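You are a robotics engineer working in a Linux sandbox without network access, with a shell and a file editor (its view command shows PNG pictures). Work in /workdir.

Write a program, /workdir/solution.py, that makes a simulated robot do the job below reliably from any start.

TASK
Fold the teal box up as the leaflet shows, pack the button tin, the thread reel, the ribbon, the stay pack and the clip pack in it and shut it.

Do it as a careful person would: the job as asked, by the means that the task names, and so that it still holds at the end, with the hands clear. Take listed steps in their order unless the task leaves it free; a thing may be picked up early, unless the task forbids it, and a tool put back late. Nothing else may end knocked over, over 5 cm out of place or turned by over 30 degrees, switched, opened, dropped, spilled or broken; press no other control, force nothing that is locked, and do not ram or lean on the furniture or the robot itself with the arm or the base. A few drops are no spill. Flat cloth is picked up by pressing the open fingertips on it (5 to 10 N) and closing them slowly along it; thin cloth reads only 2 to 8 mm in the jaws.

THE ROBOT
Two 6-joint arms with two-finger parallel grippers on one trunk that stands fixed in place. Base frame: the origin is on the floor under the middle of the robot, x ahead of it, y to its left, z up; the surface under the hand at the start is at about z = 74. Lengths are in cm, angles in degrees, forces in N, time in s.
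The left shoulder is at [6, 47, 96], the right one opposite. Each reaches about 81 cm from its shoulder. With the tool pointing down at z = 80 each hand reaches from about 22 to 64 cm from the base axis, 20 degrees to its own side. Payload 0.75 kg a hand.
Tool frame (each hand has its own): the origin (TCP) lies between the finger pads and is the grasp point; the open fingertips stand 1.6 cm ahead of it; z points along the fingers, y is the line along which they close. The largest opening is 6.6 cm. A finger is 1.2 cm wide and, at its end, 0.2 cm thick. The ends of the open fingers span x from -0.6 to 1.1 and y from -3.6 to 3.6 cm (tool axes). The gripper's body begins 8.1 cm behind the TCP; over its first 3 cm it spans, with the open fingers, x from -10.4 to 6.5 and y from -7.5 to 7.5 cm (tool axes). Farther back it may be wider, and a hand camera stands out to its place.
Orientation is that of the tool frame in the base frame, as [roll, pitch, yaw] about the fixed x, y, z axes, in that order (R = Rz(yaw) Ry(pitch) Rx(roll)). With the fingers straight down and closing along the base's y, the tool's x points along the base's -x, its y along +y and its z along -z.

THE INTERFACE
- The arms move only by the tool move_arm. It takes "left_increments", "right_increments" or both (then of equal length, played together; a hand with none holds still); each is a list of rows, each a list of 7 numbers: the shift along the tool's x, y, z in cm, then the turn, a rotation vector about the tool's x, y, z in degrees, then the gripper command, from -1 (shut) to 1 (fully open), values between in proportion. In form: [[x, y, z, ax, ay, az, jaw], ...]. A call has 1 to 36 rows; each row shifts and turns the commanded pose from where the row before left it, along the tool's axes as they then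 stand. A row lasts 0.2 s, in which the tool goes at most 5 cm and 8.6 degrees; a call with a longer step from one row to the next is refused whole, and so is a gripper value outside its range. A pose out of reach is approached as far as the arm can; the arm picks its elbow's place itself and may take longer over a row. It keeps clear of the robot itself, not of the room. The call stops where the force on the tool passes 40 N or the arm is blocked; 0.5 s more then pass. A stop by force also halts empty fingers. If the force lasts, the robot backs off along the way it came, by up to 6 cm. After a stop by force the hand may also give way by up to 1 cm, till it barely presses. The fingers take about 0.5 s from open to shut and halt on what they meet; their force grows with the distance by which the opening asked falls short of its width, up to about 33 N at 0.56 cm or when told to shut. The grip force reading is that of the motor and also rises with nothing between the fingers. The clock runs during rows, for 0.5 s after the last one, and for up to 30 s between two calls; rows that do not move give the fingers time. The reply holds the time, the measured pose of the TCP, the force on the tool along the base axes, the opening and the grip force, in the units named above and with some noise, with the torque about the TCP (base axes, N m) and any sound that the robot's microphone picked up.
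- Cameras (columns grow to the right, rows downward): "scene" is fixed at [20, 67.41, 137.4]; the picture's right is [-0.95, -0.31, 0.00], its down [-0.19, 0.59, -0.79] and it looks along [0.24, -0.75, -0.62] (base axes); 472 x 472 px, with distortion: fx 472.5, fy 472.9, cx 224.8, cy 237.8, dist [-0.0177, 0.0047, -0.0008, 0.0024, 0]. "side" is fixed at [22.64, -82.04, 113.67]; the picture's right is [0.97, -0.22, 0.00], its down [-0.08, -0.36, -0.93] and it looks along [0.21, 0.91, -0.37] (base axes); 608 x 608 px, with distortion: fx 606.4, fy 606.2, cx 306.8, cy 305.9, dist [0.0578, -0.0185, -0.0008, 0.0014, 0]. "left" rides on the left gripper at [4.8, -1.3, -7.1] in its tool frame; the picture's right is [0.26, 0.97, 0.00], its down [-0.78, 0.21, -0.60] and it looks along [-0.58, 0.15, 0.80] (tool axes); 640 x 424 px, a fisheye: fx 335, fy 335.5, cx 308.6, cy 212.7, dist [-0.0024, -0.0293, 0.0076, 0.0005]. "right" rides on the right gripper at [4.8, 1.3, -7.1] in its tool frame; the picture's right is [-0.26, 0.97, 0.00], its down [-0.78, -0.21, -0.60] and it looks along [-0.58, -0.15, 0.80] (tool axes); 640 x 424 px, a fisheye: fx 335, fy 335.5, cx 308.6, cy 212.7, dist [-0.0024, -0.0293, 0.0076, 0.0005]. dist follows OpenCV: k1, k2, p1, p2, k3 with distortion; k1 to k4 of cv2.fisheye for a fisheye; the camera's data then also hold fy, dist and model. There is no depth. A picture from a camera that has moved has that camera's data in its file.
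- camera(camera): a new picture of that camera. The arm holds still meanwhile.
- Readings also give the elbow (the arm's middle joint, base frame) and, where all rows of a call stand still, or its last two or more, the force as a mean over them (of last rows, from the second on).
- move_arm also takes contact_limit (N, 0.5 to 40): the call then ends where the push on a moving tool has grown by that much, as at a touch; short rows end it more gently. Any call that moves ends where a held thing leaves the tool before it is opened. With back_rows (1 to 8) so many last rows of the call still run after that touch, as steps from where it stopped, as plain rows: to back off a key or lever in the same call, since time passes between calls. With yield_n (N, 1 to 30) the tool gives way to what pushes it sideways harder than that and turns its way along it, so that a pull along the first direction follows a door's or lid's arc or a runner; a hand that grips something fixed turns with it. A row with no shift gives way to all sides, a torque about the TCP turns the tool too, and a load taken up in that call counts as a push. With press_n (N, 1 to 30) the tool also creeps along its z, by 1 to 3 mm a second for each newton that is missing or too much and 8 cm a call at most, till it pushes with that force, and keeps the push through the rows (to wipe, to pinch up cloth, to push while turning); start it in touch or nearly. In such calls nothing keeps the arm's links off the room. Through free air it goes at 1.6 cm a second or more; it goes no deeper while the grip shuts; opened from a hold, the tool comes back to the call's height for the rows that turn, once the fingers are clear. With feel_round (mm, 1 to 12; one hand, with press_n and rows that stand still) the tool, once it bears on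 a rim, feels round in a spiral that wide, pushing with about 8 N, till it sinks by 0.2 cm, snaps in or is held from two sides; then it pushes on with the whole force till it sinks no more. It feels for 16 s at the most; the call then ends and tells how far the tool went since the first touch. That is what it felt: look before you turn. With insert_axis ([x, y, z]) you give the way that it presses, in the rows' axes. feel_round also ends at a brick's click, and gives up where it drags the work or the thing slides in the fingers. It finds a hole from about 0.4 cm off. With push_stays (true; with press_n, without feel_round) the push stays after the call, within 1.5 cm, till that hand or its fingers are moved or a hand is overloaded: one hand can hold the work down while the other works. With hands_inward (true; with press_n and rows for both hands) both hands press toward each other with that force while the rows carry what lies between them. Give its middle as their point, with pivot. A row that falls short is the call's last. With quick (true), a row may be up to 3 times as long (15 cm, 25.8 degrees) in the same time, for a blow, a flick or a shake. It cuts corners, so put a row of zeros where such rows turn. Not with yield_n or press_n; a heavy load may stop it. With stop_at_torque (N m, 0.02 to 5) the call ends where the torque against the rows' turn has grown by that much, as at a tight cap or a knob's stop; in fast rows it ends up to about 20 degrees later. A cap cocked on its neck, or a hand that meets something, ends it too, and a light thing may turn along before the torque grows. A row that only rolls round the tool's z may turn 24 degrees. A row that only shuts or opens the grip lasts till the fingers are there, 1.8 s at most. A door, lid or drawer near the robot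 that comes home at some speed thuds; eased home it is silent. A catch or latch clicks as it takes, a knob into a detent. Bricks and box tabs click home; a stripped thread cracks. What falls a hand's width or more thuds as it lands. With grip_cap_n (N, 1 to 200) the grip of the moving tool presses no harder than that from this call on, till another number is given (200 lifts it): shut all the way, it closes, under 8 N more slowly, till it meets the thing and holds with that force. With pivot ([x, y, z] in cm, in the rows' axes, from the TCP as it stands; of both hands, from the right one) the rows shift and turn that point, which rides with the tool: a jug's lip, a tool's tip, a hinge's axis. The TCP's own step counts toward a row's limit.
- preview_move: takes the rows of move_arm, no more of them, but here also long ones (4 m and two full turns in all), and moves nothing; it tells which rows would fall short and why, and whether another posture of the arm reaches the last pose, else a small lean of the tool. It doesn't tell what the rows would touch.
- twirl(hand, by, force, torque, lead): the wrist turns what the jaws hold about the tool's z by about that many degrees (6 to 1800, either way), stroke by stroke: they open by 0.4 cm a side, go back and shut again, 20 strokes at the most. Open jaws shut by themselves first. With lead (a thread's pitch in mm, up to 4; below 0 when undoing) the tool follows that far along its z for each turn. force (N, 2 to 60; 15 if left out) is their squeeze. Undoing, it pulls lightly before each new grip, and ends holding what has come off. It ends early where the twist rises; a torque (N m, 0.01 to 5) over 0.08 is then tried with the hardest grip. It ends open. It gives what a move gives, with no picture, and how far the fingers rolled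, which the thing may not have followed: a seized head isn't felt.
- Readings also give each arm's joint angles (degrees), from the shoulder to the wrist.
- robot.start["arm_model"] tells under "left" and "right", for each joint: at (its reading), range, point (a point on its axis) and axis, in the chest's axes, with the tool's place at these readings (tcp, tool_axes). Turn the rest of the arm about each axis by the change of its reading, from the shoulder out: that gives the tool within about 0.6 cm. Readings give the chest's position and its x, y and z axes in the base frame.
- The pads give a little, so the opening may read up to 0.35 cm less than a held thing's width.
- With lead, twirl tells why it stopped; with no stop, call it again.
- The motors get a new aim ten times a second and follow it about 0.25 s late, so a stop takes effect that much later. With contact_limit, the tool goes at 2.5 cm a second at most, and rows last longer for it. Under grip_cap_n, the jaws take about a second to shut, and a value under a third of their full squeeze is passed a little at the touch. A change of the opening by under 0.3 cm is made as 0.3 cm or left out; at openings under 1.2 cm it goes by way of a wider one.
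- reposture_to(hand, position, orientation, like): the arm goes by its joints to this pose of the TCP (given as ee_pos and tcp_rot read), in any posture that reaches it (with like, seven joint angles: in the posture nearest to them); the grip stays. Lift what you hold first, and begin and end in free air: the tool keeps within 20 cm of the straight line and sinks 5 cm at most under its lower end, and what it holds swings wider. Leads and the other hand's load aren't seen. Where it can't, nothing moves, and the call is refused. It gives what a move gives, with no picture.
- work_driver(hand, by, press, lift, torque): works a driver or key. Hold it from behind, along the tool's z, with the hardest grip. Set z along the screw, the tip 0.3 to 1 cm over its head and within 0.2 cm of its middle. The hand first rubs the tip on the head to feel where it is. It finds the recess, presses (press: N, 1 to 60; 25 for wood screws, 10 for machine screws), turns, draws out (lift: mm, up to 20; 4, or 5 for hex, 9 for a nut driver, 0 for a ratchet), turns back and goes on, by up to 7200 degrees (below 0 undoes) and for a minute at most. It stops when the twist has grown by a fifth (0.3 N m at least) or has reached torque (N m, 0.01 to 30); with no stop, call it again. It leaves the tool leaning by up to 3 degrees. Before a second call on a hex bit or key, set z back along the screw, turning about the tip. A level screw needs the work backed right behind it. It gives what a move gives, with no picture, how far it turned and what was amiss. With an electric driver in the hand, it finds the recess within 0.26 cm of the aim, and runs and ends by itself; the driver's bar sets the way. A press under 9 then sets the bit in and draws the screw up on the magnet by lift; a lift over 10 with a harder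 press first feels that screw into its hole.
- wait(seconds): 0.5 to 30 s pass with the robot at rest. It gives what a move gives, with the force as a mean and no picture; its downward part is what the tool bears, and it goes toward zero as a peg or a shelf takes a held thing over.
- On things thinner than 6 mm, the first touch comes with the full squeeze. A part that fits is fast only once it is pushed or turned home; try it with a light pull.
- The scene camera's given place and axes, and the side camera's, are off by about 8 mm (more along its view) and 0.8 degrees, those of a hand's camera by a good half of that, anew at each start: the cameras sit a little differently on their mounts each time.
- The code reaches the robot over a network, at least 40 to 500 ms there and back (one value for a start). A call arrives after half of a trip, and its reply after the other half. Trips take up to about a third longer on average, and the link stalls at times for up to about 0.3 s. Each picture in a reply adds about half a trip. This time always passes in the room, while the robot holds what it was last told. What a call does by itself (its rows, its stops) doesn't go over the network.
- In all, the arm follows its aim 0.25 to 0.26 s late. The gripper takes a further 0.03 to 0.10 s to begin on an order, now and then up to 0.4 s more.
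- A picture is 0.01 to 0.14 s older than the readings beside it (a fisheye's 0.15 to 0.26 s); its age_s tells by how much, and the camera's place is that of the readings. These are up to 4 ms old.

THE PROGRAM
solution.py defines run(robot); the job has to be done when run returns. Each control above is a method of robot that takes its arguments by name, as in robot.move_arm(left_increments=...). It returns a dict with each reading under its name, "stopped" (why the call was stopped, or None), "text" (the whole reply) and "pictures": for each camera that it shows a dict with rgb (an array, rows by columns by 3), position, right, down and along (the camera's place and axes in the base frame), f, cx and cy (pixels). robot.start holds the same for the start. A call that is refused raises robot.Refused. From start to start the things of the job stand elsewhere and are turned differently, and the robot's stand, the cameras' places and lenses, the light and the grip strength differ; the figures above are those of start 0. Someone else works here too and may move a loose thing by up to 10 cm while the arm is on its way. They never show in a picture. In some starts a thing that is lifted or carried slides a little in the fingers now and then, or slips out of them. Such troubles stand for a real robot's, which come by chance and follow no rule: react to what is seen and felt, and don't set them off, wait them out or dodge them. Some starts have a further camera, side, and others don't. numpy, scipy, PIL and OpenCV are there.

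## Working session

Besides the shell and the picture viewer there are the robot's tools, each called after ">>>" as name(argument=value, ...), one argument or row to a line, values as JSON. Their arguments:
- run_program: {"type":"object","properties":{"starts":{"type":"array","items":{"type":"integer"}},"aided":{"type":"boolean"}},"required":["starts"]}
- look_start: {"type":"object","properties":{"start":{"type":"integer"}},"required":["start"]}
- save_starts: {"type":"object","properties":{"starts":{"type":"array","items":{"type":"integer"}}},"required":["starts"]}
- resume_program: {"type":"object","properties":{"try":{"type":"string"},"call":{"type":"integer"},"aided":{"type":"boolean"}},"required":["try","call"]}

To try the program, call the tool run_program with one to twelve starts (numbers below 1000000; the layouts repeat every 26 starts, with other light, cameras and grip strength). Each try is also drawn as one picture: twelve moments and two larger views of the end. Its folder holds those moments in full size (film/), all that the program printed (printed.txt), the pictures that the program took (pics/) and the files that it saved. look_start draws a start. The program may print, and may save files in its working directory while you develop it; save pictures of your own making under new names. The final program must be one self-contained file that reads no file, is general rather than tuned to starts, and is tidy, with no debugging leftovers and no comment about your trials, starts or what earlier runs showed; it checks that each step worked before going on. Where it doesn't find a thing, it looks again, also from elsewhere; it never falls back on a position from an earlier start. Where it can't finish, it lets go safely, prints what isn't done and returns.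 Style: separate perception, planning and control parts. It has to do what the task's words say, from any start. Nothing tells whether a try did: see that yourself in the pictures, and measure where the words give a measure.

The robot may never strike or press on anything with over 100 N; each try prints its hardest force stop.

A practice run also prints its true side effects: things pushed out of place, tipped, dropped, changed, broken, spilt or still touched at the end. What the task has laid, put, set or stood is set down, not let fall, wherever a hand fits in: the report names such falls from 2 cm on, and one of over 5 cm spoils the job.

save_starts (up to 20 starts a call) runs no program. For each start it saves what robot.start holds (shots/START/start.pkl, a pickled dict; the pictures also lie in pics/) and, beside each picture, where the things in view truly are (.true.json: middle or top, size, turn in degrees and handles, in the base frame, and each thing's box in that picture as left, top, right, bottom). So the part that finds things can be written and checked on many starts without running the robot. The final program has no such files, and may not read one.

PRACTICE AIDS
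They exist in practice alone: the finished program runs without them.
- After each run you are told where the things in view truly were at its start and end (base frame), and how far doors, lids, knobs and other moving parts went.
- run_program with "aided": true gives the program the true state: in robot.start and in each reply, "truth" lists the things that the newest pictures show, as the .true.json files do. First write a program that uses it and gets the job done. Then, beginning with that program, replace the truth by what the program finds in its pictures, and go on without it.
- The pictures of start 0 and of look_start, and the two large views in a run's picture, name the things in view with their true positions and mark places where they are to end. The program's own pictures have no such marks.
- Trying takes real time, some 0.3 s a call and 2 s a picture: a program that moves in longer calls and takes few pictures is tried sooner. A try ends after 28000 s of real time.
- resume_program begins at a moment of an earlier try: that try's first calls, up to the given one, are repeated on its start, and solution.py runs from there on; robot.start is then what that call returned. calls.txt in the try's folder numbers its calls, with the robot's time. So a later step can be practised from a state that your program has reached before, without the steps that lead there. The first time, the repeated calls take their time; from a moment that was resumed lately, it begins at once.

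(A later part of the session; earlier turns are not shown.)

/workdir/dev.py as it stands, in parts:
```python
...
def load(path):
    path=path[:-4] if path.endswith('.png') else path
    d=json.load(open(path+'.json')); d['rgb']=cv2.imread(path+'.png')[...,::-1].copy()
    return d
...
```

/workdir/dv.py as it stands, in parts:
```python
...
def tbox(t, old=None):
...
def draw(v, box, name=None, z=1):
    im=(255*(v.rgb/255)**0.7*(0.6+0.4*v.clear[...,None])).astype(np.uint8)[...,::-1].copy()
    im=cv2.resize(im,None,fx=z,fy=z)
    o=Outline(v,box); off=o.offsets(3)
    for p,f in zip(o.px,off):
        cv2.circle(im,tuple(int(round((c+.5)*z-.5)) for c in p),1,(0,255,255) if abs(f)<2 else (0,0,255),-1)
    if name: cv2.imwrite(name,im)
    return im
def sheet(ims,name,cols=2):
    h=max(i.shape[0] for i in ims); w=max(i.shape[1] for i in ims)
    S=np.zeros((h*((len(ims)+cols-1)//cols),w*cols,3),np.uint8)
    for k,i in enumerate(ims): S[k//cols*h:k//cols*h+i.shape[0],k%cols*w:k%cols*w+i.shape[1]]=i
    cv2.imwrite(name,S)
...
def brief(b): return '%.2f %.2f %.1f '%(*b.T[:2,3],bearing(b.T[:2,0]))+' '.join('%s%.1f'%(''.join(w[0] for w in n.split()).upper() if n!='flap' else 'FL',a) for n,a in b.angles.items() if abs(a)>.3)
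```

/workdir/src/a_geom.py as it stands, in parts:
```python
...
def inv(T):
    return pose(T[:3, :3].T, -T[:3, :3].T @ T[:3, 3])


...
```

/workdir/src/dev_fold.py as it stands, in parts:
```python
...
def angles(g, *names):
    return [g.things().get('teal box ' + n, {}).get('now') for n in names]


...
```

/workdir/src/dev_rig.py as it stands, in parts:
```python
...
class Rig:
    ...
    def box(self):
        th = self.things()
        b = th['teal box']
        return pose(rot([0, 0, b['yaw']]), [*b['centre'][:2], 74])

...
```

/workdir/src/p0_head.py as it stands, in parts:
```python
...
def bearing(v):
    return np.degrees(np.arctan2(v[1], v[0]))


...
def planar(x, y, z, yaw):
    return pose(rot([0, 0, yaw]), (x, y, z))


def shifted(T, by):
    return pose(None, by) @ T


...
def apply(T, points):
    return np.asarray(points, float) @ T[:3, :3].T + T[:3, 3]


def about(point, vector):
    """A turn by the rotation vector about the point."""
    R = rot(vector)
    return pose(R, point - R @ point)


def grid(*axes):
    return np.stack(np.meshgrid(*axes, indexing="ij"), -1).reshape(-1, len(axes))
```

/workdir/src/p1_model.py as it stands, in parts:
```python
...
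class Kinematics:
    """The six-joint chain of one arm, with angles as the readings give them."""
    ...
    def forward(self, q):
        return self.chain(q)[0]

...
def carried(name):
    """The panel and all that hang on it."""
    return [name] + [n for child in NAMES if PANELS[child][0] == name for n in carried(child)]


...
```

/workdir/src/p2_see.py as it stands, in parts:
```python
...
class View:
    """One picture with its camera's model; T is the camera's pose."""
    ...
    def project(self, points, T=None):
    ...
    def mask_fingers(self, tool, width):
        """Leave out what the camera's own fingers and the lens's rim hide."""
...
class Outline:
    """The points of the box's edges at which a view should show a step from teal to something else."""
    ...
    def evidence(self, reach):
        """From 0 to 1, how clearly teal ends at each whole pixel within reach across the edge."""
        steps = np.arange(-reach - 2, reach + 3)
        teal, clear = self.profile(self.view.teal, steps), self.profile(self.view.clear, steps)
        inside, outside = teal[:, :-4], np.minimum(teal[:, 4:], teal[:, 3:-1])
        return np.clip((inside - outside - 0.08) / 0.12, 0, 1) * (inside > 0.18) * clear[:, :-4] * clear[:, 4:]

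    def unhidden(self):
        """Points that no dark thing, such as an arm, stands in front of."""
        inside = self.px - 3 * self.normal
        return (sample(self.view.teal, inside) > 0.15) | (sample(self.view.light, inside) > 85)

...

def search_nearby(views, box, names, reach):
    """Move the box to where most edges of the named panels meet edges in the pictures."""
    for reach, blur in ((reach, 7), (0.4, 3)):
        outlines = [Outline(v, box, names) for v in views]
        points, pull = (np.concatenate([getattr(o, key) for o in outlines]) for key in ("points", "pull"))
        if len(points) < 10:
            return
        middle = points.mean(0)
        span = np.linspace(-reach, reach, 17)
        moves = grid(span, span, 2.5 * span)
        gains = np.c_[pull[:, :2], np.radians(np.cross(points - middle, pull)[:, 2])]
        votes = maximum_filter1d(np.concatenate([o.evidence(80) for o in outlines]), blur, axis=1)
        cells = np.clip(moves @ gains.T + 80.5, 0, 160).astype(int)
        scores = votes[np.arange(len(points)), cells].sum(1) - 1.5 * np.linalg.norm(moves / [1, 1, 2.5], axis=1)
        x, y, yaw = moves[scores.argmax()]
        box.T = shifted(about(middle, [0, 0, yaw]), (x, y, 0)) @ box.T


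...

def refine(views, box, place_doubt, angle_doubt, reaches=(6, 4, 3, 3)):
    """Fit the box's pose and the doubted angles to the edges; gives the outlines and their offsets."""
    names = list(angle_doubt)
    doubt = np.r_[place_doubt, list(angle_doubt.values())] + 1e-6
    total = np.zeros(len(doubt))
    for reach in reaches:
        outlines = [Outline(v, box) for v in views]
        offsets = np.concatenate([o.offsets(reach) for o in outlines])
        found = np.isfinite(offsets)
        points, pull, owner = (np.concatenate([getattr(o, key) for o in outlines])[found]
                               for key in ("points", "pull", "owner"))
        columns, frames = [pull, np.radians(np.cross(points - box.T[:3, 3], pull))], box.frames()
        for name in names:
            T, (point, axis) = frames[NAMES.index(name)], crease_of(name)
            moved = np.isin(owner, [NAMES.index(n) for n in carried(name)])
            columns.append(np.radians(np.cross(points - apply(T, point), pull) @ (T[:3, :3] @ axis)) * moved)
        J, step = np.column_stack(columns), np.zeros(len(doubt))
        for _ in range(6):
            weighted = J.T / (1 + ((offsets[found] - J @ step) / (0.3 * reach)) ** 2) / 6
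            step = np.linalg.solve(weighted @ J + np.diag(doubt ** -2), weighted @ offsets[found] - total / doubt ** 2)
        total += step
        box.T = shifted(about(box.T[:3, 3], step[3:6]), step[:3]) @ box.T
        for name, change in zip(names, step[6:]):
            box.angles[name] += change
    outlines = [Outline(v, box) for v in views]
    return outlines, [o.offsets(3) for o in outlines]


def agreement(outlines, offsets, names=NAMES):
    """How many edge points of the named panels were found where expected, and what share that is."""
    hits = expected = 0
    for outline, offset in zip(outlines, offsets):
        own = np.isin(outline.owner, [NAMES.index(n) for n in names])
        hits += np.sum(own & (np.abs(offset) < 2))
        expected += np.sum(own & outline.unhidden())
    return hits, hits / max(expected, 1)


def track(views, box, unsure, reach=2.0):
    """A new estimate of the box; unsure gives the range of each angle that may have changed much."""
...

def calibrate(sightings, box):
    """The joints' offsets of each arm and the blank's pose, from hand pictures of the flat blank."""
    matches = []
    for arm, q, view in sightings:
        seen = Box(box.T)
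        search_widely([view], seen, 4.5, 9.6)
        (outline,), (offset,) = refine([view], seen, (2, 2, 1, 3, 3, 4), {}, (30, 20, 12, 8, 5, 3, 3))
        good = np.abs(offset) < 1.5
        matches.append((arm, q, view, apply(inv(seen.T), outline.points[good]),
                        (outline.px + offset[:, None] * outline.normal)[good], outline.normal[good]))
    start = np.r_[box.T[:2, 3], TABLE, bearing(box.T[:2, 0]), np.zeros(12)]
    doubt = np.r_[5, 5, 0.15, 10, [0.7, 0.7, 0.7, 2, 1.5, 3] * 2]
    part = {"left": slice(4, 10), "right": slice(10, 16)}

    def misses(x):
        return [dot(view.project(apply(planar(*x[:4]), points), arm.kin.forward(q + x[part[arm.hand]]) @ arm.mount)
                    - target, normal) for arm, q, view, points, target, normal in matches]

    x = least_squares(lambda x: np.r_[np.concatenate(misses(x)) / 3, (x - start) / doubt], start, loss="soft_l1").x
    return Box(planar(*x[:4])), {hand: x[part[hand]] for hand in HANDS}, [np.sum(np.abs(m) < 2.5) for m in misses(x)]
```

```bash
cd /workdir; cat > t_list.py <<'E'
exec(open('dv.py').read())
for f in sorted(glob.glob('runs/*/log.pkl')):
    try: L=pickle.load(open(f,'rb'))
    except Exception as e: print(f,e); continue
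    p=[(i,e[1]) for i,e in enumerate(L) if e[0]=='pic']
    if p: print(f[5:15], ' '.join('%d:%s'%x for x in p))
E
python3 t_list.py; ls runs/057_start1/film | head -30; cat runs/057_start1/calls.txt | tail -5
```

```text
005_start1 2:left 4:left 6:left 8:left 10:left 12:left 14:left 16:left 18:left 20:left 22:left 24:left 26:left 28:left 31:right 33:right 35:right 37:right 39:right 41:right 43:right 45:right 47:right 49:right 51:right 53:right 55:right 57:right
007_start1 1:left 3:left 5:left 8:right 10:right 12:right 26:left 34:left 37:left 38:scene
008_start1 19:left 20:scene
010_start1 23:left
011_start1 14:left 15:scene
017_start1 21:left 43:left
018_start1 24:left 35:left 45:left 56:left
019_start1 38:left 61:left 74:left 75:right
020_start1 25:left 33:left 40:left 42:left 52:left 60:left 68:left 76:left 84:left 92:left 100:left 102:left 115:left 116:right
021_start1 25:left 33:left 41:left 43:left 53:left 60:left 67:left 75:left 83:left 85:left 98:left 99:right
024_start1 25:left 33:left 41:left 49:left 57:left 65:left 73:left 75:left 85:left 93:left 101:left 109:left 117:left 125:left 133:left 135:left 149:left 150:scene 158:left 159:scene
028_start1 40:left 65:left 81:left 82:scene 92:left 93:scene
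030_start1 3:right
031_start1 4:scene 23:scene 24:right
032_start1 18:scene 21:scene 22:right
033_start1 28:scene 31:scene 32:right
035_start1 72:scene 75:right 109:scene 127:scene 130:scene 131:right
038_start1 28:scene 31:right 64:scene 82:scene 85:scene 86:right
039_start1 19:scene 21:scene 22:right
040_start1 12:right
043_start1 5:left 8:left
044_start1 7:left 10:left
046_start1 35:left 37:left
050_start1 83:scene
051_start1 23:scene 27:scene
052_start1 16:scene 32:scene 44:scene
053_start1 16:scene 33:scene 45:scene
054_start1 41:scene
055_start1 36:scene
056_start1 38:scene
057_start1 38:scene
00_654s.png
01_654s.png
02_654s.png
03_654s.png
04_654s.png
05_690s.png
06_690s.png
07_717s.png
08_717s.png
09_717s.png
10_744s.png
11_744s.png
352 727.1 s move_arm
353 728.3 s move_arm
354 729.9 s move_arm
355 733.0 s move_arm
356 743.7 s wait
```

```bash
cd /workdir; cat > t_track.py <<'E'
exec(open('dv.py').read())
CAL = ([0.058, -0.061, -0.037, 0.078, 0.031, -2.759], [-0.387, -0.185, 0.366, 1.299, -0.847, 1.426],
           [[0.2591, -0.7769, -0.5739, 4.5398], [0.9659, 0.2084, 0.1539, -0.5631], [0.0, -0.5941, 0.8044, -6.0429], [0.0, 0.0, 0.0, 1.0]],
           [[-0.257, -0.7752, -0.577, 4.5711], [0.9664, -0.2064, -0.1531, 1.7366], [-0.0004, -0.597, 0.8022, -7.0121], [0.0, 0.0, 0.0, 1.0]])
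def load(run,i):
    L=pickle.load(open(glob.glob('runs/%s_*/log.pkl'%run)[0],'rb'))
    e=L[i]; cam=e[1]; v=View(e[2])
    if cam in HANDS:
        k=int(cam=='right'); q=np.delete(e[3][cam+'_joint angles'],2)+CAL[k]
        T=Kinematics(cam).forward(q); v.T=T@np.array(CAL[2+k]); v.mask_fingers(T,e[3][cam+'_width'])
    return v,e[4]
if __name__=='__main__':
    ims=[]
    for a in sys.argv[1:]:
        run,i=a.split(':'); v,t=load(run,int(i)); b=tbox(t)
        t0=time.time(); b2,(o,f)=track([v],b,{})
        print(a,brief(b),'\n    ->',brief(b2),agreement(o,f),'%.2fs'%(time.time()-t0))
        ims.append(draw(v,b2))
    sheet(ims,'v/t.png')
E
python3 t_track.py 028:40 028:65 028:81 028:92 035:75 038:31
```

```text
028:40 42.00 16.30 -2.0 LS73.4 
    -> 42.12 16.18 -1.9 LS72.9 LBE-0.3 (np.int64(127), np.float64(0.9338235294117647)) 0.06s
028:65 40.90 16.70 -2.0 LS73.0 RS72.5 RFE-1.3 RBE-1.3 
    -> 40.94 16.59 -1.9 LS73.0 RS72.6 RFE-1.3 RBE-1.3 (np.int64(98), np.float64(0.98)) 0.05s
028:81 41.10 16.70 -3.0 RS72.7 RFE-1.3 RBE66.0 
    -> 41.08 16.62 -2.7 RS73.0 RFE-1.4 RBE65.9 (np.int64(122), np.float64(0.9838709677419355)) 0.05s
028:92 40.80 16.70 -2.0 LS73.5 LBE66.2 RFE-1.2 
    -> 40.81 16.69 -1.6 LS73.5 LBE66.3 RFE-1.2 (np.int64(138), np.float64(0.8363636363636363)) 0.06s
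035:75 39.50 3.90 -15.0 FW0.5 BW-0.4 LFE63.6 LBE64.4 RFE63.9 RBE64.3 
    -> 39.43 3.91 -14.4 FW0.5 WT0.3 IW0.3 BW-0.4 LFE63.6 LBE64.4 RFE63.9 RBE64.3 (np.int64(62), np.float64(0.96875)) 0.04s
038:31 36.80 2.30 -20.0 LFE84.4 LBE84.1 RFE84.4 RBE85.1 
    -> 36.84 2.32 -19.8 LFE84.4 LBE84.1 RFE84.4 RBE85.1 (np.int64(60), np.float64(0.8571428571428571)) 0.04s
```

View /workdir/v/t.png

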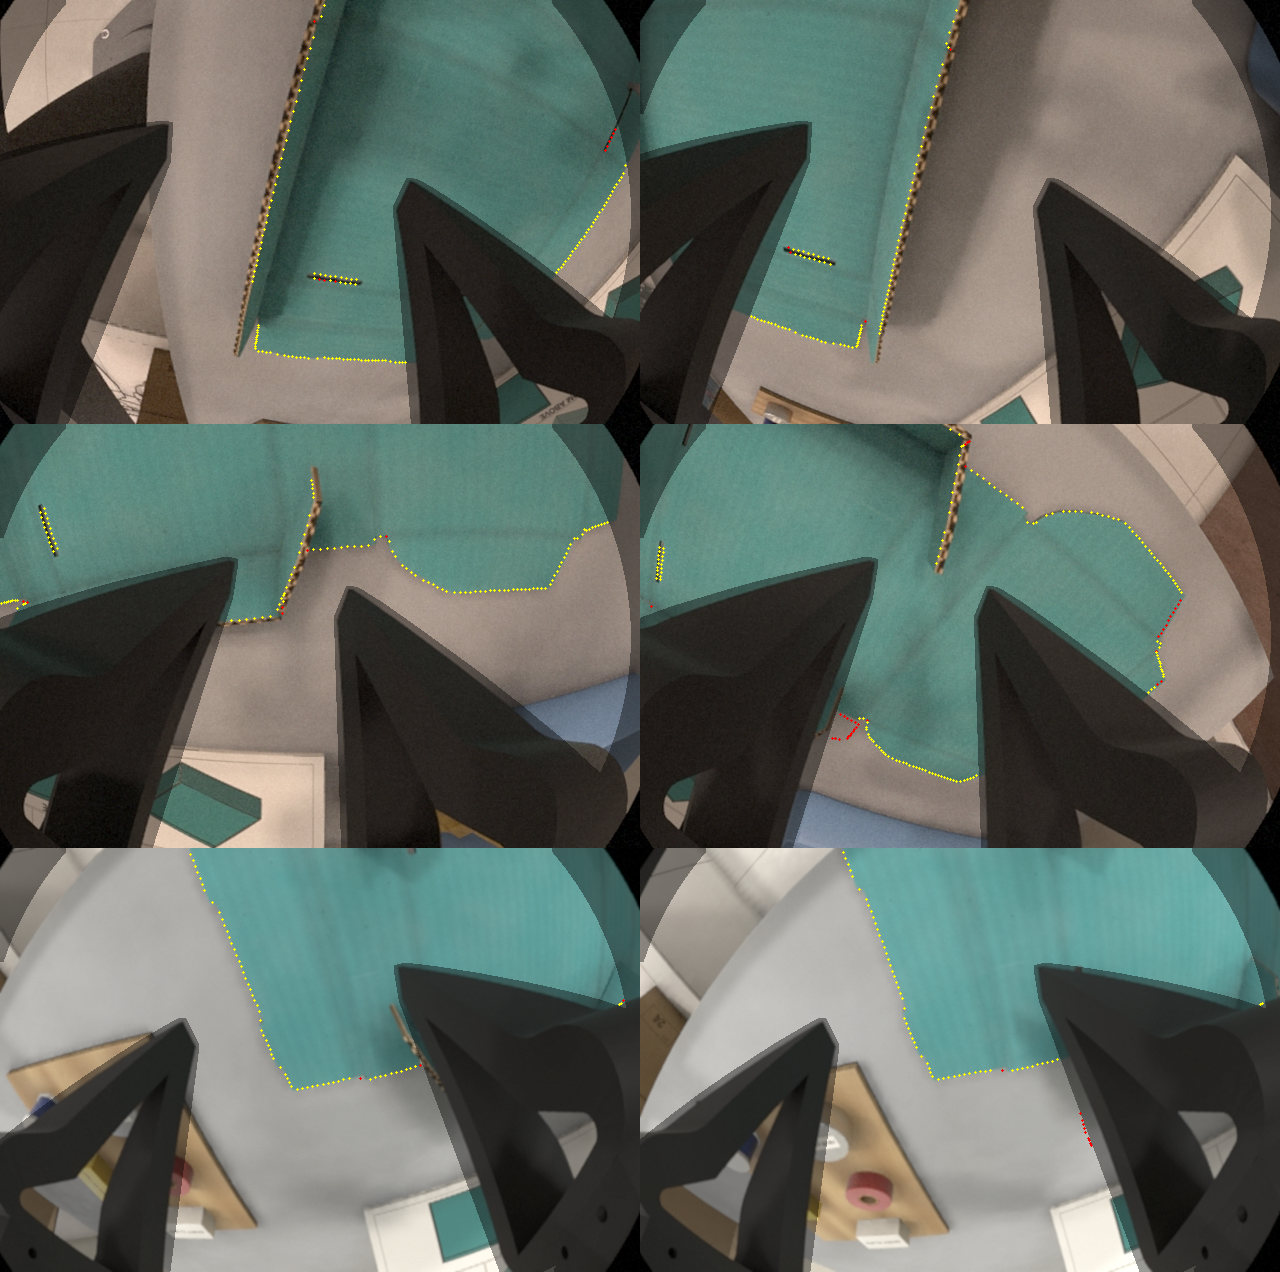

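```bash
cd /workdir; cat > t_track2.py <<'E'
exec(open('t_track.py').read().split("if __name__")[0])
rng=np.random.default_rng(0)
cases=[('024',i,'left side') for i in (25,33,41,49,57,65,73,75)]+[('024',i,'right side') for i in (85,93,101,109,117,125,133,135)]+[('028',40,'left side'),('028',65,'right side'),('028',81,'right back ear'),('028',92,'left back ear')]
old=None
for run,i,name in cases:
    v,t=load(run,i); b=tbox(t,old); old=b if run=='024' or i>40 else None
    if run=='028' and i==40: b=tbox(t); old=b
    out=[]
    for k in range(5):
        p=Box(shifted(about(b.T[:3,3],[0,0,rng.normal()*1.5]),(*rng.normal(size=2)*.7,0))@b.T,{**b.angles,name:40})
        t0=time.time(); b2,(o,f)=track([v],p,{name:(-2,100)})
        d=apply(inv(b.T),b2.T[:3,3]); out.append('%.2f %.2f %.1f a%.1f'%(d[0],d[1],bearing(b2.T[:2,0])-bearing(b.T[:2,0]),b2.angles[name]))
    print(run,i,b.angles[name],' | '.join(out),'%d %.2f'%agreement(o,f),'%.1fs'%(time.time()-t0))
E
python3 t_track2.py
```

```text
024 25 0.1 -0.03 0.21 -0.4 a-0.6 | -0.03 0.20 -0.4 a-0.7 | -0.03 0.19 -0.4 a-0.7 | -0.03 0.22 -0.4 a-0.5 | -0.03 0.20 -0.4 a-0.7 117 0.81 0.1s
024 33 0.1 0.05 -0.20 0.5 a-0.7 | 0.05 -0.19 0.5 a-0.6 | 0.06 -0.18 0.5 a-0.6 | 0.05 -0.20 0.5 a-0.7 | 0.06 -0.19 0.5 a-0.5 120 0.82 0.1s
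024 41 0.1 -0.03 0.13 0.4 a-0.5 | -0.03 0.13 0.4 a-0.4 | -0.03 0.13 0.4 a-0.5 | -0.03 0.13 0.4 a-0.5 | -0.03 0.12 0.4 a-0.6 99 0.77 0.1s
024 49 0.1 0.07 -0.15 0.4 a-0.2 | 0.07 -0.19 0.4 a-0.4 | 0.07 -0.16 0.4 a-0.3 | 0.07 -0.16 0.4 a-0.4 | 0.07 -0.21 0.4 a-0.5 101 0.70 0.1s
024 57 0.0 0.09 -0.13 0.4 a-0.6 | 0.09 -0.13 0.4 a-0.6 | 0.09 -0.11 0.3 a-0.4 | 0.09 -0.13 0.4 a-0.6 | 0.09 -0.10 0.3 a-0.4 121 0.82 0.1s
024 65 0.1 0.02 -0.06 0.2 a-0.2 | 0.03 -0.04 0.2 a-0.0 | 0.02 -0.08 0.2 a-0.3 | 0.02 -0.04 0.2 a-0.1 | 0.03 -0.02 0.2 a0.0 103 0.71 0.1s
024 73 0.1 0.02 0.10 -0.0 a-0.9 | 0.02 0.10 -0.0 a-0.9 | 0.02 0.09 -0.0 a-0.9 | 0.02 0.10 -0.0 a-0.7 | 0.02 0.09 -0.0 a-0.7 105 0.74 0.1s
024 75 0.1 0.04 -0.03 0.0 a-0.4 | 0.04 -0.03 0.0 a-0.2 | 0.04 -0.03 0.0 a-0.2 | 0.04 -0.03 0.0 a-0.4 | 0.04 -0.03 0.0 a-0.4 161 0.93 0.1s
024 85 0.0 0.02 -0.16 -0.0 a0.3 | 0.03 -0.18 -0.0 a0.2 | 0.03 -0.17 -0.0 a0.2 | 0.02 -0.15 -0.0 a0.4 | 0.02 -0.15 -0.0 a0.4 114 0.85 0.1s
024 93 2.0 0.00 -0.05 0.1 a2.4 | 0.00 -0.08 0.1 a2.2 | 0.00 -0.04 0.1 a2.4 | 0.01 -0.10 0.1 a2.1 | 0.00 -0.04 0.1 a2.5 114 0.87 0.1s
024 101 4.5 0.03 -0.09 0.2 a5.3 | 0.04 -0.14 0.2 a4.9 | 0.04 -0.15 0.2 a4.7 | 0.04 -0.13 0.2 a5.1 | 0.03 -0.08 0.2 a5.3 111 0.85 0.1s
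024 109 26.6 0.09 -0.26 -0.4 a27.1 | 0.10 -0.21 -0.4 a27.4 | 0.10 -0.20 -0.4 a27.5 | 0.09 -0.26 -0.4 a27.1 | -0.37 -0.36 1.3 a68.0 33 0.53 0.1s
024 117 51.1 -0.01 -0.14 -0.4 a50.2 | 0.03 -0.10 -0.4 a50.9 | 0.02 -0.12 -0.4 a50.8 | 0.03 -0.15 -0.4 a50.9 | -0.02 -0.16 -0.3 a49.8 93 0.82 0.1s
024 125 70.9 -0.03 -0.18 -0.3 a69.9 | 0.04 -0.14 -0.5 a71.1 | 0.03 -0.08 -0.5 a70.9 | 0.02 -0.08 -0.5 a70.7 | 0.05 -0.06 -0.6 a71.3 78 0.80 0.1s
024 133 73.3 2.47 -0.18 1.7 a95.5 | 0.01 -0.20 0.3 a73.1 | 0.02 -0.25 0.3 a73.2 | 2.09 -0.21 3.2 a95.6 | 1.22 0.04 -4.3 a87.1 39 0.57 0.1s
024 135 73.3 1.84 -0.21 1.2 a88.0 | 0.09 -0.17 0.2 a74.1 | 0.09 -0.17 0.2 a74.1 | 0.09 -0.17 0.2 a74.1 | 0.00 -0.19 0.4 a72.8 124 0.98 0.1s
028 40 73.4 0.15 -0.12 0.1 a72.6 | 0.18 -0.13 0.0 a72.2 | 0.15 -0.12 0.1 a72.6 | 0.18 -0.13 0.0 a72.2 | 0.15 -0.12 0.1 a72.6 129 0.94 0.1s
028 65 72.5 1.38 -0.16 0.8 a80.5 | 1.39 -0.16 0.8 a80.5 | 0.10 -0.10 -0.1 a73.4 | 1.07 -0.13 0.3 a97.9 | 0.10 -0.10 -0.1 a73.4 98 0.99 0.1s
028 81 66.0 -0.01 -0.08 0.3 a65.8 | -0.01 -0.08 0.3 a65.8 | -0.01 -0.08 0.3 a65.8 | -0.01 -0.08 0.3 a65.8 | -0.01 -0.08 0.3 a65.8 123 0.99 0.1s
028 92 66.2 0.01 -0.01 0.4 a66.3 | 0.00 -0.01 0.4 a66.3 | 0.01 0.00 0.4 a66.3 | 0.01 0.00 0.4 a66.3 | 0.01 0.00 0.4 a66.4 141 0.90 0.1s
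```

```bash
cd /workdir; cat > t_items0.py <<'E'
exec(open('dv.py').read())
ims=[]
for s in range(26):
    st=pickle.load(open('shots/%d/start.pkl'%s,'rb'))
    f=glob.glob('shots/%d/pics/*right.true.json'%s)[0]; t=json.load(open(f)); t=t['things'] if isinstance(t,dict) else t
    allt={}
    for f in glob.glob('shots/%d/pics/*.true.json'%s):
        t=json.load(open(f)); t=t['things'] if isinstance(t,dict) else t
        allt.update({x['name']:x for x in t})
    if s==0: print([ (k,v) for k,v in allt.items() if 'teal' not in k])
    b=allt['trim board']; T=planar(*b['centre'][:2],76,b['yaw'])
    v=View(st['pictures']['right'])
    g=grid(np.arange(-12,12,.12),np.arange(-15,15,.12),[0]).reshape(200,250,3)
    px=v.project(apply(T,g)).astype(np.float32)
    ims.append(cv2.remap(v.rgb,px[...,0],px[...,1],1).astype(np.uint8)[...,::-1])
sheet(ims,'v/t.png',6)
E
python3 t_items0.py | cut -c1-2500
```

```text
[('button tin', {'name': 'button tin', 'centre': [41.2, -25.0, 75.9], 'size': [4.3, 4.3, 2.2], 'yaw': -100.0, 'tilt': 0, 'foot_top_z': [74.8, 77.0], 'box': [50, 95, 93, 143]}), ('thread reel', {'name': 'thread reel', 'centre': [39.7, -33.4, 76.3], 'size': [3.0, 3.0, 3.0], 'yaw': -100.0, 'tilt': 0, 'foot_top_z': [74.8, 77.8], 'box': [1, 84, 38, 126]}), ('ribbon', {'name': 'ribbon', 'centre': [49.6, -26.4, 75.7], 'size': [4.2, 4.2, 1.8], 'yaw': -100.0, 'tilt': 0, 'foot_top_z': [74.8, 76.6], 'box': [55, 157, 82, 175]}), ('stay pack', {'name': 'stay pack', 'centre': [48.4, -34.7, 75.8], 'size': [5.5, 2.8, 2.0], 'yaw': -10.0, 'tilt': 0, 'foot_top_z': [74.8, 76.8], 'box': [10, 133, 40, 184]}), ('clip pack', {'name': 'clip pack', 'centre': [57.6, -30.0, 75.9], 'size': [5.0, 3.4, 2.2], 'yaw': -100.0, 'tilt': 0, 'foot_top_z': [74.8, 77.0]}), ('trim board', {'name': 'trim board',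 'centre': [48.9, -30.5, 74.4], 'size': [17.0, 25.0, 0.8], 'yaw': -100.0, 'tilt': 0, 'foot_top_z': [74.0, 74.8], 'box': [-11, 23, 126, 187]})]Traceback (most recent call last):
  File "/workdir/t_items0.py", line 11, in <module>
    b=allt['trim board']; T=planar(*b['centre'][:2],76,b['yaw'])
      ~~~~^^^^^^^^^^^^^^
KeyError: 'trim board'
```

View /workdir/v/t.png

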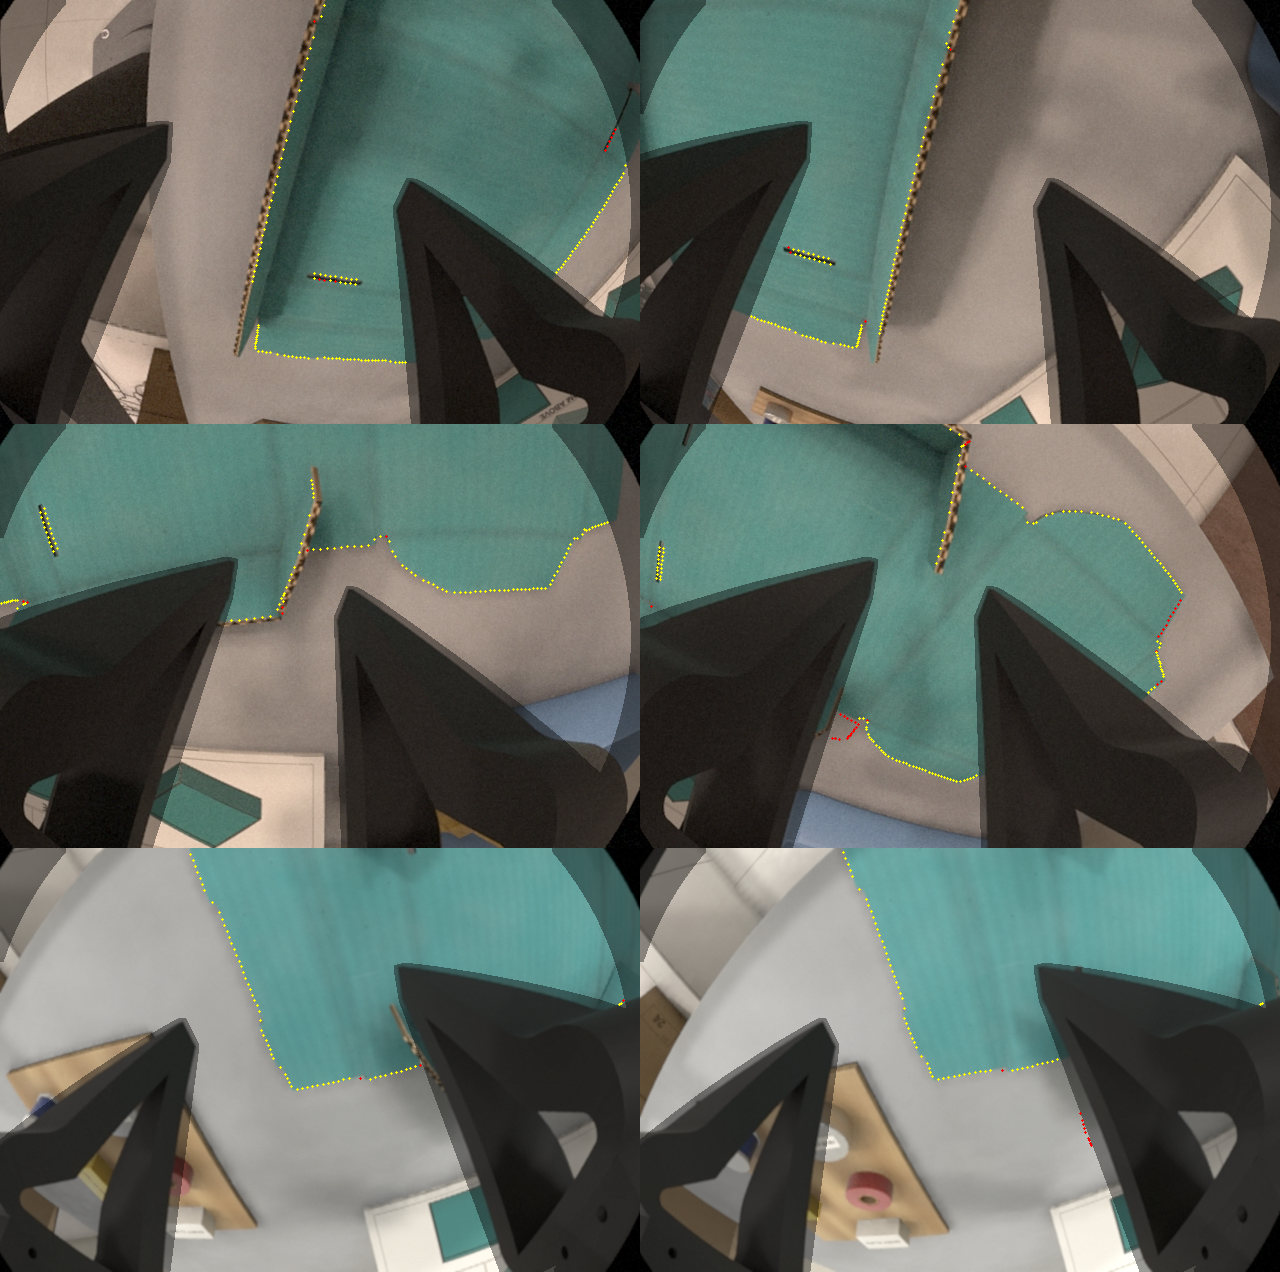

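```bash
cd /workdir; python3 - <<'E'
s=open('src/p2_see.py').read()
a=s.index('def search_nearby'); b=s.index('def refine')
s=s[:a]+'''def likely_places(views, box, names, reach):
    """Poses near the box's at which many edges of the named panels meet edges in the pictures."""
    outlines = [Outline(v, box, names) for v in views]
    points, pull = (np.concatenate([getattr(o, key) for o in outlines]) for key in ("points", "pull"))
    if len(points) < 10:
        return [box.T]
    middle = points.mean(0)
    span = np.linspace(-reach, reach, 21)
    moves = grid(span, span, 2.5 * span)
    gains = np.c_[pull[:, :2], np.radians(np.cross(points - middle, pull)[:, 2])]
    votes = maximum_filter1d(np.concatenate([o.evidence(80) for o in outlines]), 5, axis=1)
    cells = np.clip(moves @ gains.T + 80.5, 0, 160).astype(int)
    scores = votes[np.arange(len(points)), cells].sum(1) - 1.5 * np.linalg.norm(moves / [1, 1, 2.5], axis=1)
    places, best = [], scores.max()
    while len(places) < 5 and scores.max() >= 0.7 * best - 3:
        x, y, yaw = move = moves[scores.argmax()]
        places.append(shifted(about(middle, [0, 0, yaw]), (x, y, 0)) @ box.T)
        scores[np.linalg.norm((moves - move) / [1, 1, 2.5], axis=1) < 0.7] = -np.inf
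    return places


def likeliest_fold(views, box, choices):
    """Of several sets of angles, the one at which the edges that they move fit the pictures best."""
    names = {n for name in choices[0] for n in carried(name)}
    closeness = 1 - 0.06 * np.abs(np.arange(-5, 6))

    def score(choice):
        outlines = [Outline(v, Box(box.T, {**box.angles, **choice}), names) for v in views]
        return (sum(((o.evidence(5) * closeness).max(1) - 0.35 * o.unhidden()).sum() for o in outlines)
                - 0.02 * sum(abs(angle - box.angles[name]) for name, angle in choice.items()))

    return max(choices, key=score)


'''+s[b:]
a=s.index('def agreement'); b=s.index('def calibrate')
s=s[:a]+'''def track(views, box, doubts, reach=2.0):
    """A new estimate of the box, with the edge points found and missed; each doubt lists sets of angles."""
    unsure = {name for choices in doubts for name in choices[0]}
    moving = {n for name in unsure for n in carried(name)}
    estimates = []
    for T in likely_places(views, box, [n for n in NAMES if n not in moving], reach):
        seen = Box(T, box.angles)
        for choices in doubts:
            seen.angles.update(likeliest_fold(views, seen, choices))
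        slack = {name: 5.0 if name in unsure else 1.0 * (abs(angle) > 1) for name, angle in seen.angles.items()}
        outlines, offsets = refine(views, seen, (0.5, 0.5, 0, 0, 0, 1.5), slack)
        found = np.abs(np.concatenate(offsets)) < 2
        estimates.append((seen, found.sum(), np.sum(np.concatenate([o.unhidden() for o in outlines]) & ~found)))
    return max(estimates, key=lambda e: e[1] - 0.5 * e[2] - 3 * np.linalg.norm(e[0].T - box.T))


'''+s[b:]
s=s.replace("reaches=(6, 4, 3, 3)","reaches=(8, 6, 4, 3, 3)")
open('src/p2_see.py','w').write(s)
E
cat > t_track2.py <<'E'
exec(open('t_track.py').read().split("if __name__")[0])
rng=np.random.default_rng(0)
one=lambda n,lo,hi:[{n:a} for a in np.arange(lo,hi,4.)]
cases=[('024',i,'right side') for i in (101,109,117,125,133,135)]+[('028',40,'left side'),('028',65,'right side'),('028',81,'right back ear'),('028',92,'left back ear')]
old=None
for run,i,name in cases:
    v,t=load(run,i); b=tbox(t,old); old=b if run=='024' or i>40 else None
    if run=='028' and i==40: b=tbox(t); old=b
    out=[]
    for k in range(5):
        p=Box(shifted(about(b.T[:3,3],[0,0,rng.normal()*1.5]),(*rng.normal(size=2)*.7,0))@b.T,{**b.angles,name:40})
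        t0=time.time(); b2,h,m=track([v],p,[one(name,0,104)])
        d=apply(inv(b.T),b2.T[:3,3]); out.append('%.2f %.2f %.1f a%.1f %d/%d'%(d[0],d[1],bearing(b2.T[:2,0])-bearing(b.T[:2,0]),b2.angles[name],h,m))
    print(run,i,b.angles[name],' | '.join(out),'%.1fs'%(time.time()-t0))
ims=[]
base={'left side':85,'right side':85,'left back ear':84,'right back ear':84,'left front ear':84,'right front ear':84}
front=[{'front wall':f,'wall top':.42*b,'inner wall':.58*b} for f in np.arange(0,96,4.) for b in np.arange(0,186,8.)]
for a in '038:86 039:22 040:12 043:5 043:8 044:7'.split():
    run,i=a.split(':'); v,t=load(run,int(i)); b=Box(planar(38.7,6.9,74,-20)); b.angles.update(base); b=tbox(t,b)
    t0=time.time(); b2,h,m=track([v],b,[front])
    print(a,brief(b),'\n    ->',brief(b2),h,m,'%.2fs'%(time.time()-t0))
    ims.append(draw(v,b2))
sheet(ims,'v/t.png')
E
python3 t_track2.py
```

```text
024 101 4.5 0.03 -0.07 0.2 a5.7 111/19 | 0.03 -0.05 0.2 a5.7 111/19 | 0.03 -0.12 0.2 a5.2 111/19 | 0.03 -0.06 0.2 a5.5 111/19 | 0.03 -0.12 0.2 a5.2 111/19 0.4s
024 109 26.6 0.10 -0.21 -0.5 a27.4 105/22 | 0.09 -0.24 -0.4 a27.1 105/22 | 0.10 -0.19 -0.4 a27.5 106/21 | 0.09 -0.26 -0.4 a26.9 105/23 | 0.11 -0.13 -0.5 a28.2 105/19 0.4s
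024 117 51.1 -0.03 -0.19 -0.3 a49.6 93/20 | 0.03 -0.13 -0.4 a50.9 91/22 | -0.03 -0.12 -0.3 a49.6 92/21 | -0.01 -0.10 -0.4 a50.1 91/22 | -0.01 -0.14 -0.4 a50.1 92/21 0.4s
024 125 70.9 2.40 -0.10 2.4 a97.6 45/30 | 2.74 -0.08 1.1 a100.0 39/26 | 0.10 -0.04 -0.7 a72.0 79/18 | 0.10 -0.04 -0.7 a72.0 79/18 | -0.02 -0.10 -0.4 a70.0 78/19 0.4s
024 133 73.3 0.04 -0.20 0.3 a73.5 82/18 | 0.06 -0.20 0.3 a73.7 82/18 | 2.16 -0.17 2.9 a96.9 46/26 | 0.06 -0.20 0.3 a73.7 82/18 | 0.05 -0.20 0.3 a73.7 82/18 0.4s
024 135 73.3 -0.01 -0.19 0.4 a72.6 125/3 | 0.11 -0.17 0.2 a74.4 116/2 | -0.02 -0.19 0.4 a72.5 124/5 | 0.01 -0.19 0.4 a72.8 124/3 | -0.04 -0.20 0.5 a72.1 124/5 0.4s
028 40 73.4 0.19 -0.13 0.0 a72.1 131/8 | 0.19 -0.13 -0.0 a72.1 131/8 | 0.19 -0.13 -0.0 a72.1 131/8 | 0.19 -0.13 -0.0 a72.1 131/8 | 0.17 -0.13 0.0 a72.3 131/8 0.4s
028 65 72.5 0.11 -0.09 -0.1 a73.6 99/0 | 0.11 -0.09 -0.1 a73.6 99/0 | 0.11 -0.10 -0.1 a73.5 99/0 | 0.11 -0.09 -0.1 a73.6 99/0 | 0.02 -0.11 0.1 a72.2 98/4 0.4s
028 81 66.0 -0.02 -0.08 0.3 a65.8 123/2 | -0.03 -0.08 0.3 a65.7 123/2 | -0.02 -0.08 0.3 a65.8 123/2 | -0.02 -0.08 0.3 a65.8 123/2 | -0.03 -0.08 0.3 a65.7 123/2 0.2s
028 92 66.2 -0.05 -0.01 0.2 a66.7 145/12 | 0.03 0.03 0.5 a66.7 145/12 | 0.01 0.00 0.4 a66.4 142/16 | -0.05 -0.00 0.2 a67.2 149/9 | -0.03 -0.00 0.3 a66.7 146/12 0.3s
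038:86 38.50 7.00 -21.0 FW51.3 WT55.3 IW30.3 LS85.0 LFE84.9 LBE84.0 RS85.0 RFE84.4 RBE84.6 
    -> 38.44 7.06 -20.3 FW58.3 WT33.4 IW44.1 LS85.0 LFE84.9 LBE84.0 RS84.9 RFE84.6 RBE84.5 107 15 5.53s
039:22 38.70 7.00 -20.0 FW89.7 WT70.0 IW107.9 LS85.0 LFE89.6 LBE84.0 RS85.0 RFE89.6 RBE84.6 
    -> 38.25 6.96 -19.9 FW91.0 WT36.7 IW50.9 LS85.0 LFE89.6 LBE84.0 RS84.9 RFE89.6 RBE84.5 52 41 5.48s
040:12 38.50 7.20 -20.0 FW89.6 WT70.4 IW106.9 BW-0.4 LS85.0 LFE89.6 LBE84.0 RS85.0 RFE89.6 RBE84.6 
    -> 38.82 7.23 -19.6 FW91.2 WT35.0 IW47.9 BW-0.4 LS85.3 LFE89.6 LBE84.0 RS85.0 RFE89.6 RBE84.6 98 25 5.71s
043:5 38.50 7.20 -20.0 FW89.7 WT70.0 IW107.8 LS89.8 LFE84.0 LBE84.0 RS89.6 RFE84.0 RBE84.6 
    -> 38.35 7.23 -19.9 FW87.7 WT77.2 IW106.7 LS89.8 LFE84.0 LBE84.0 RS89.6 RFE84.0 RBE84.6 50 39 1.07s
043:8 38.50 7.20 -20.0 FW89.7 WT70.0 IW107.8 LS89.8 LFE89.6 LBE84.0 RS89.6 RFE84.0 RBE84.6 
    -> 38.57 7.15 -19.9 FW87.7 WT77.2 IW106.7 LS89.8 LFE89.6 LBE84.0 RS89.6 RFE84.0 RBE84.6 57 41 1.11s
044:7 38.50 7.20 -20.0 FW89.7 WT70.0 IW107.8 LS89.8 LFE84.0 LBE84.0 RS89.6 RFE84.0 RBE84.6 
    -> 38.76 7.41 -19.9 FW73.0 WT74.7 IW97.4 LS89.8 LFE84.0 LBE84.0 RS89.5 RFE84.0 RBE84.6 37 36 1.11s
```

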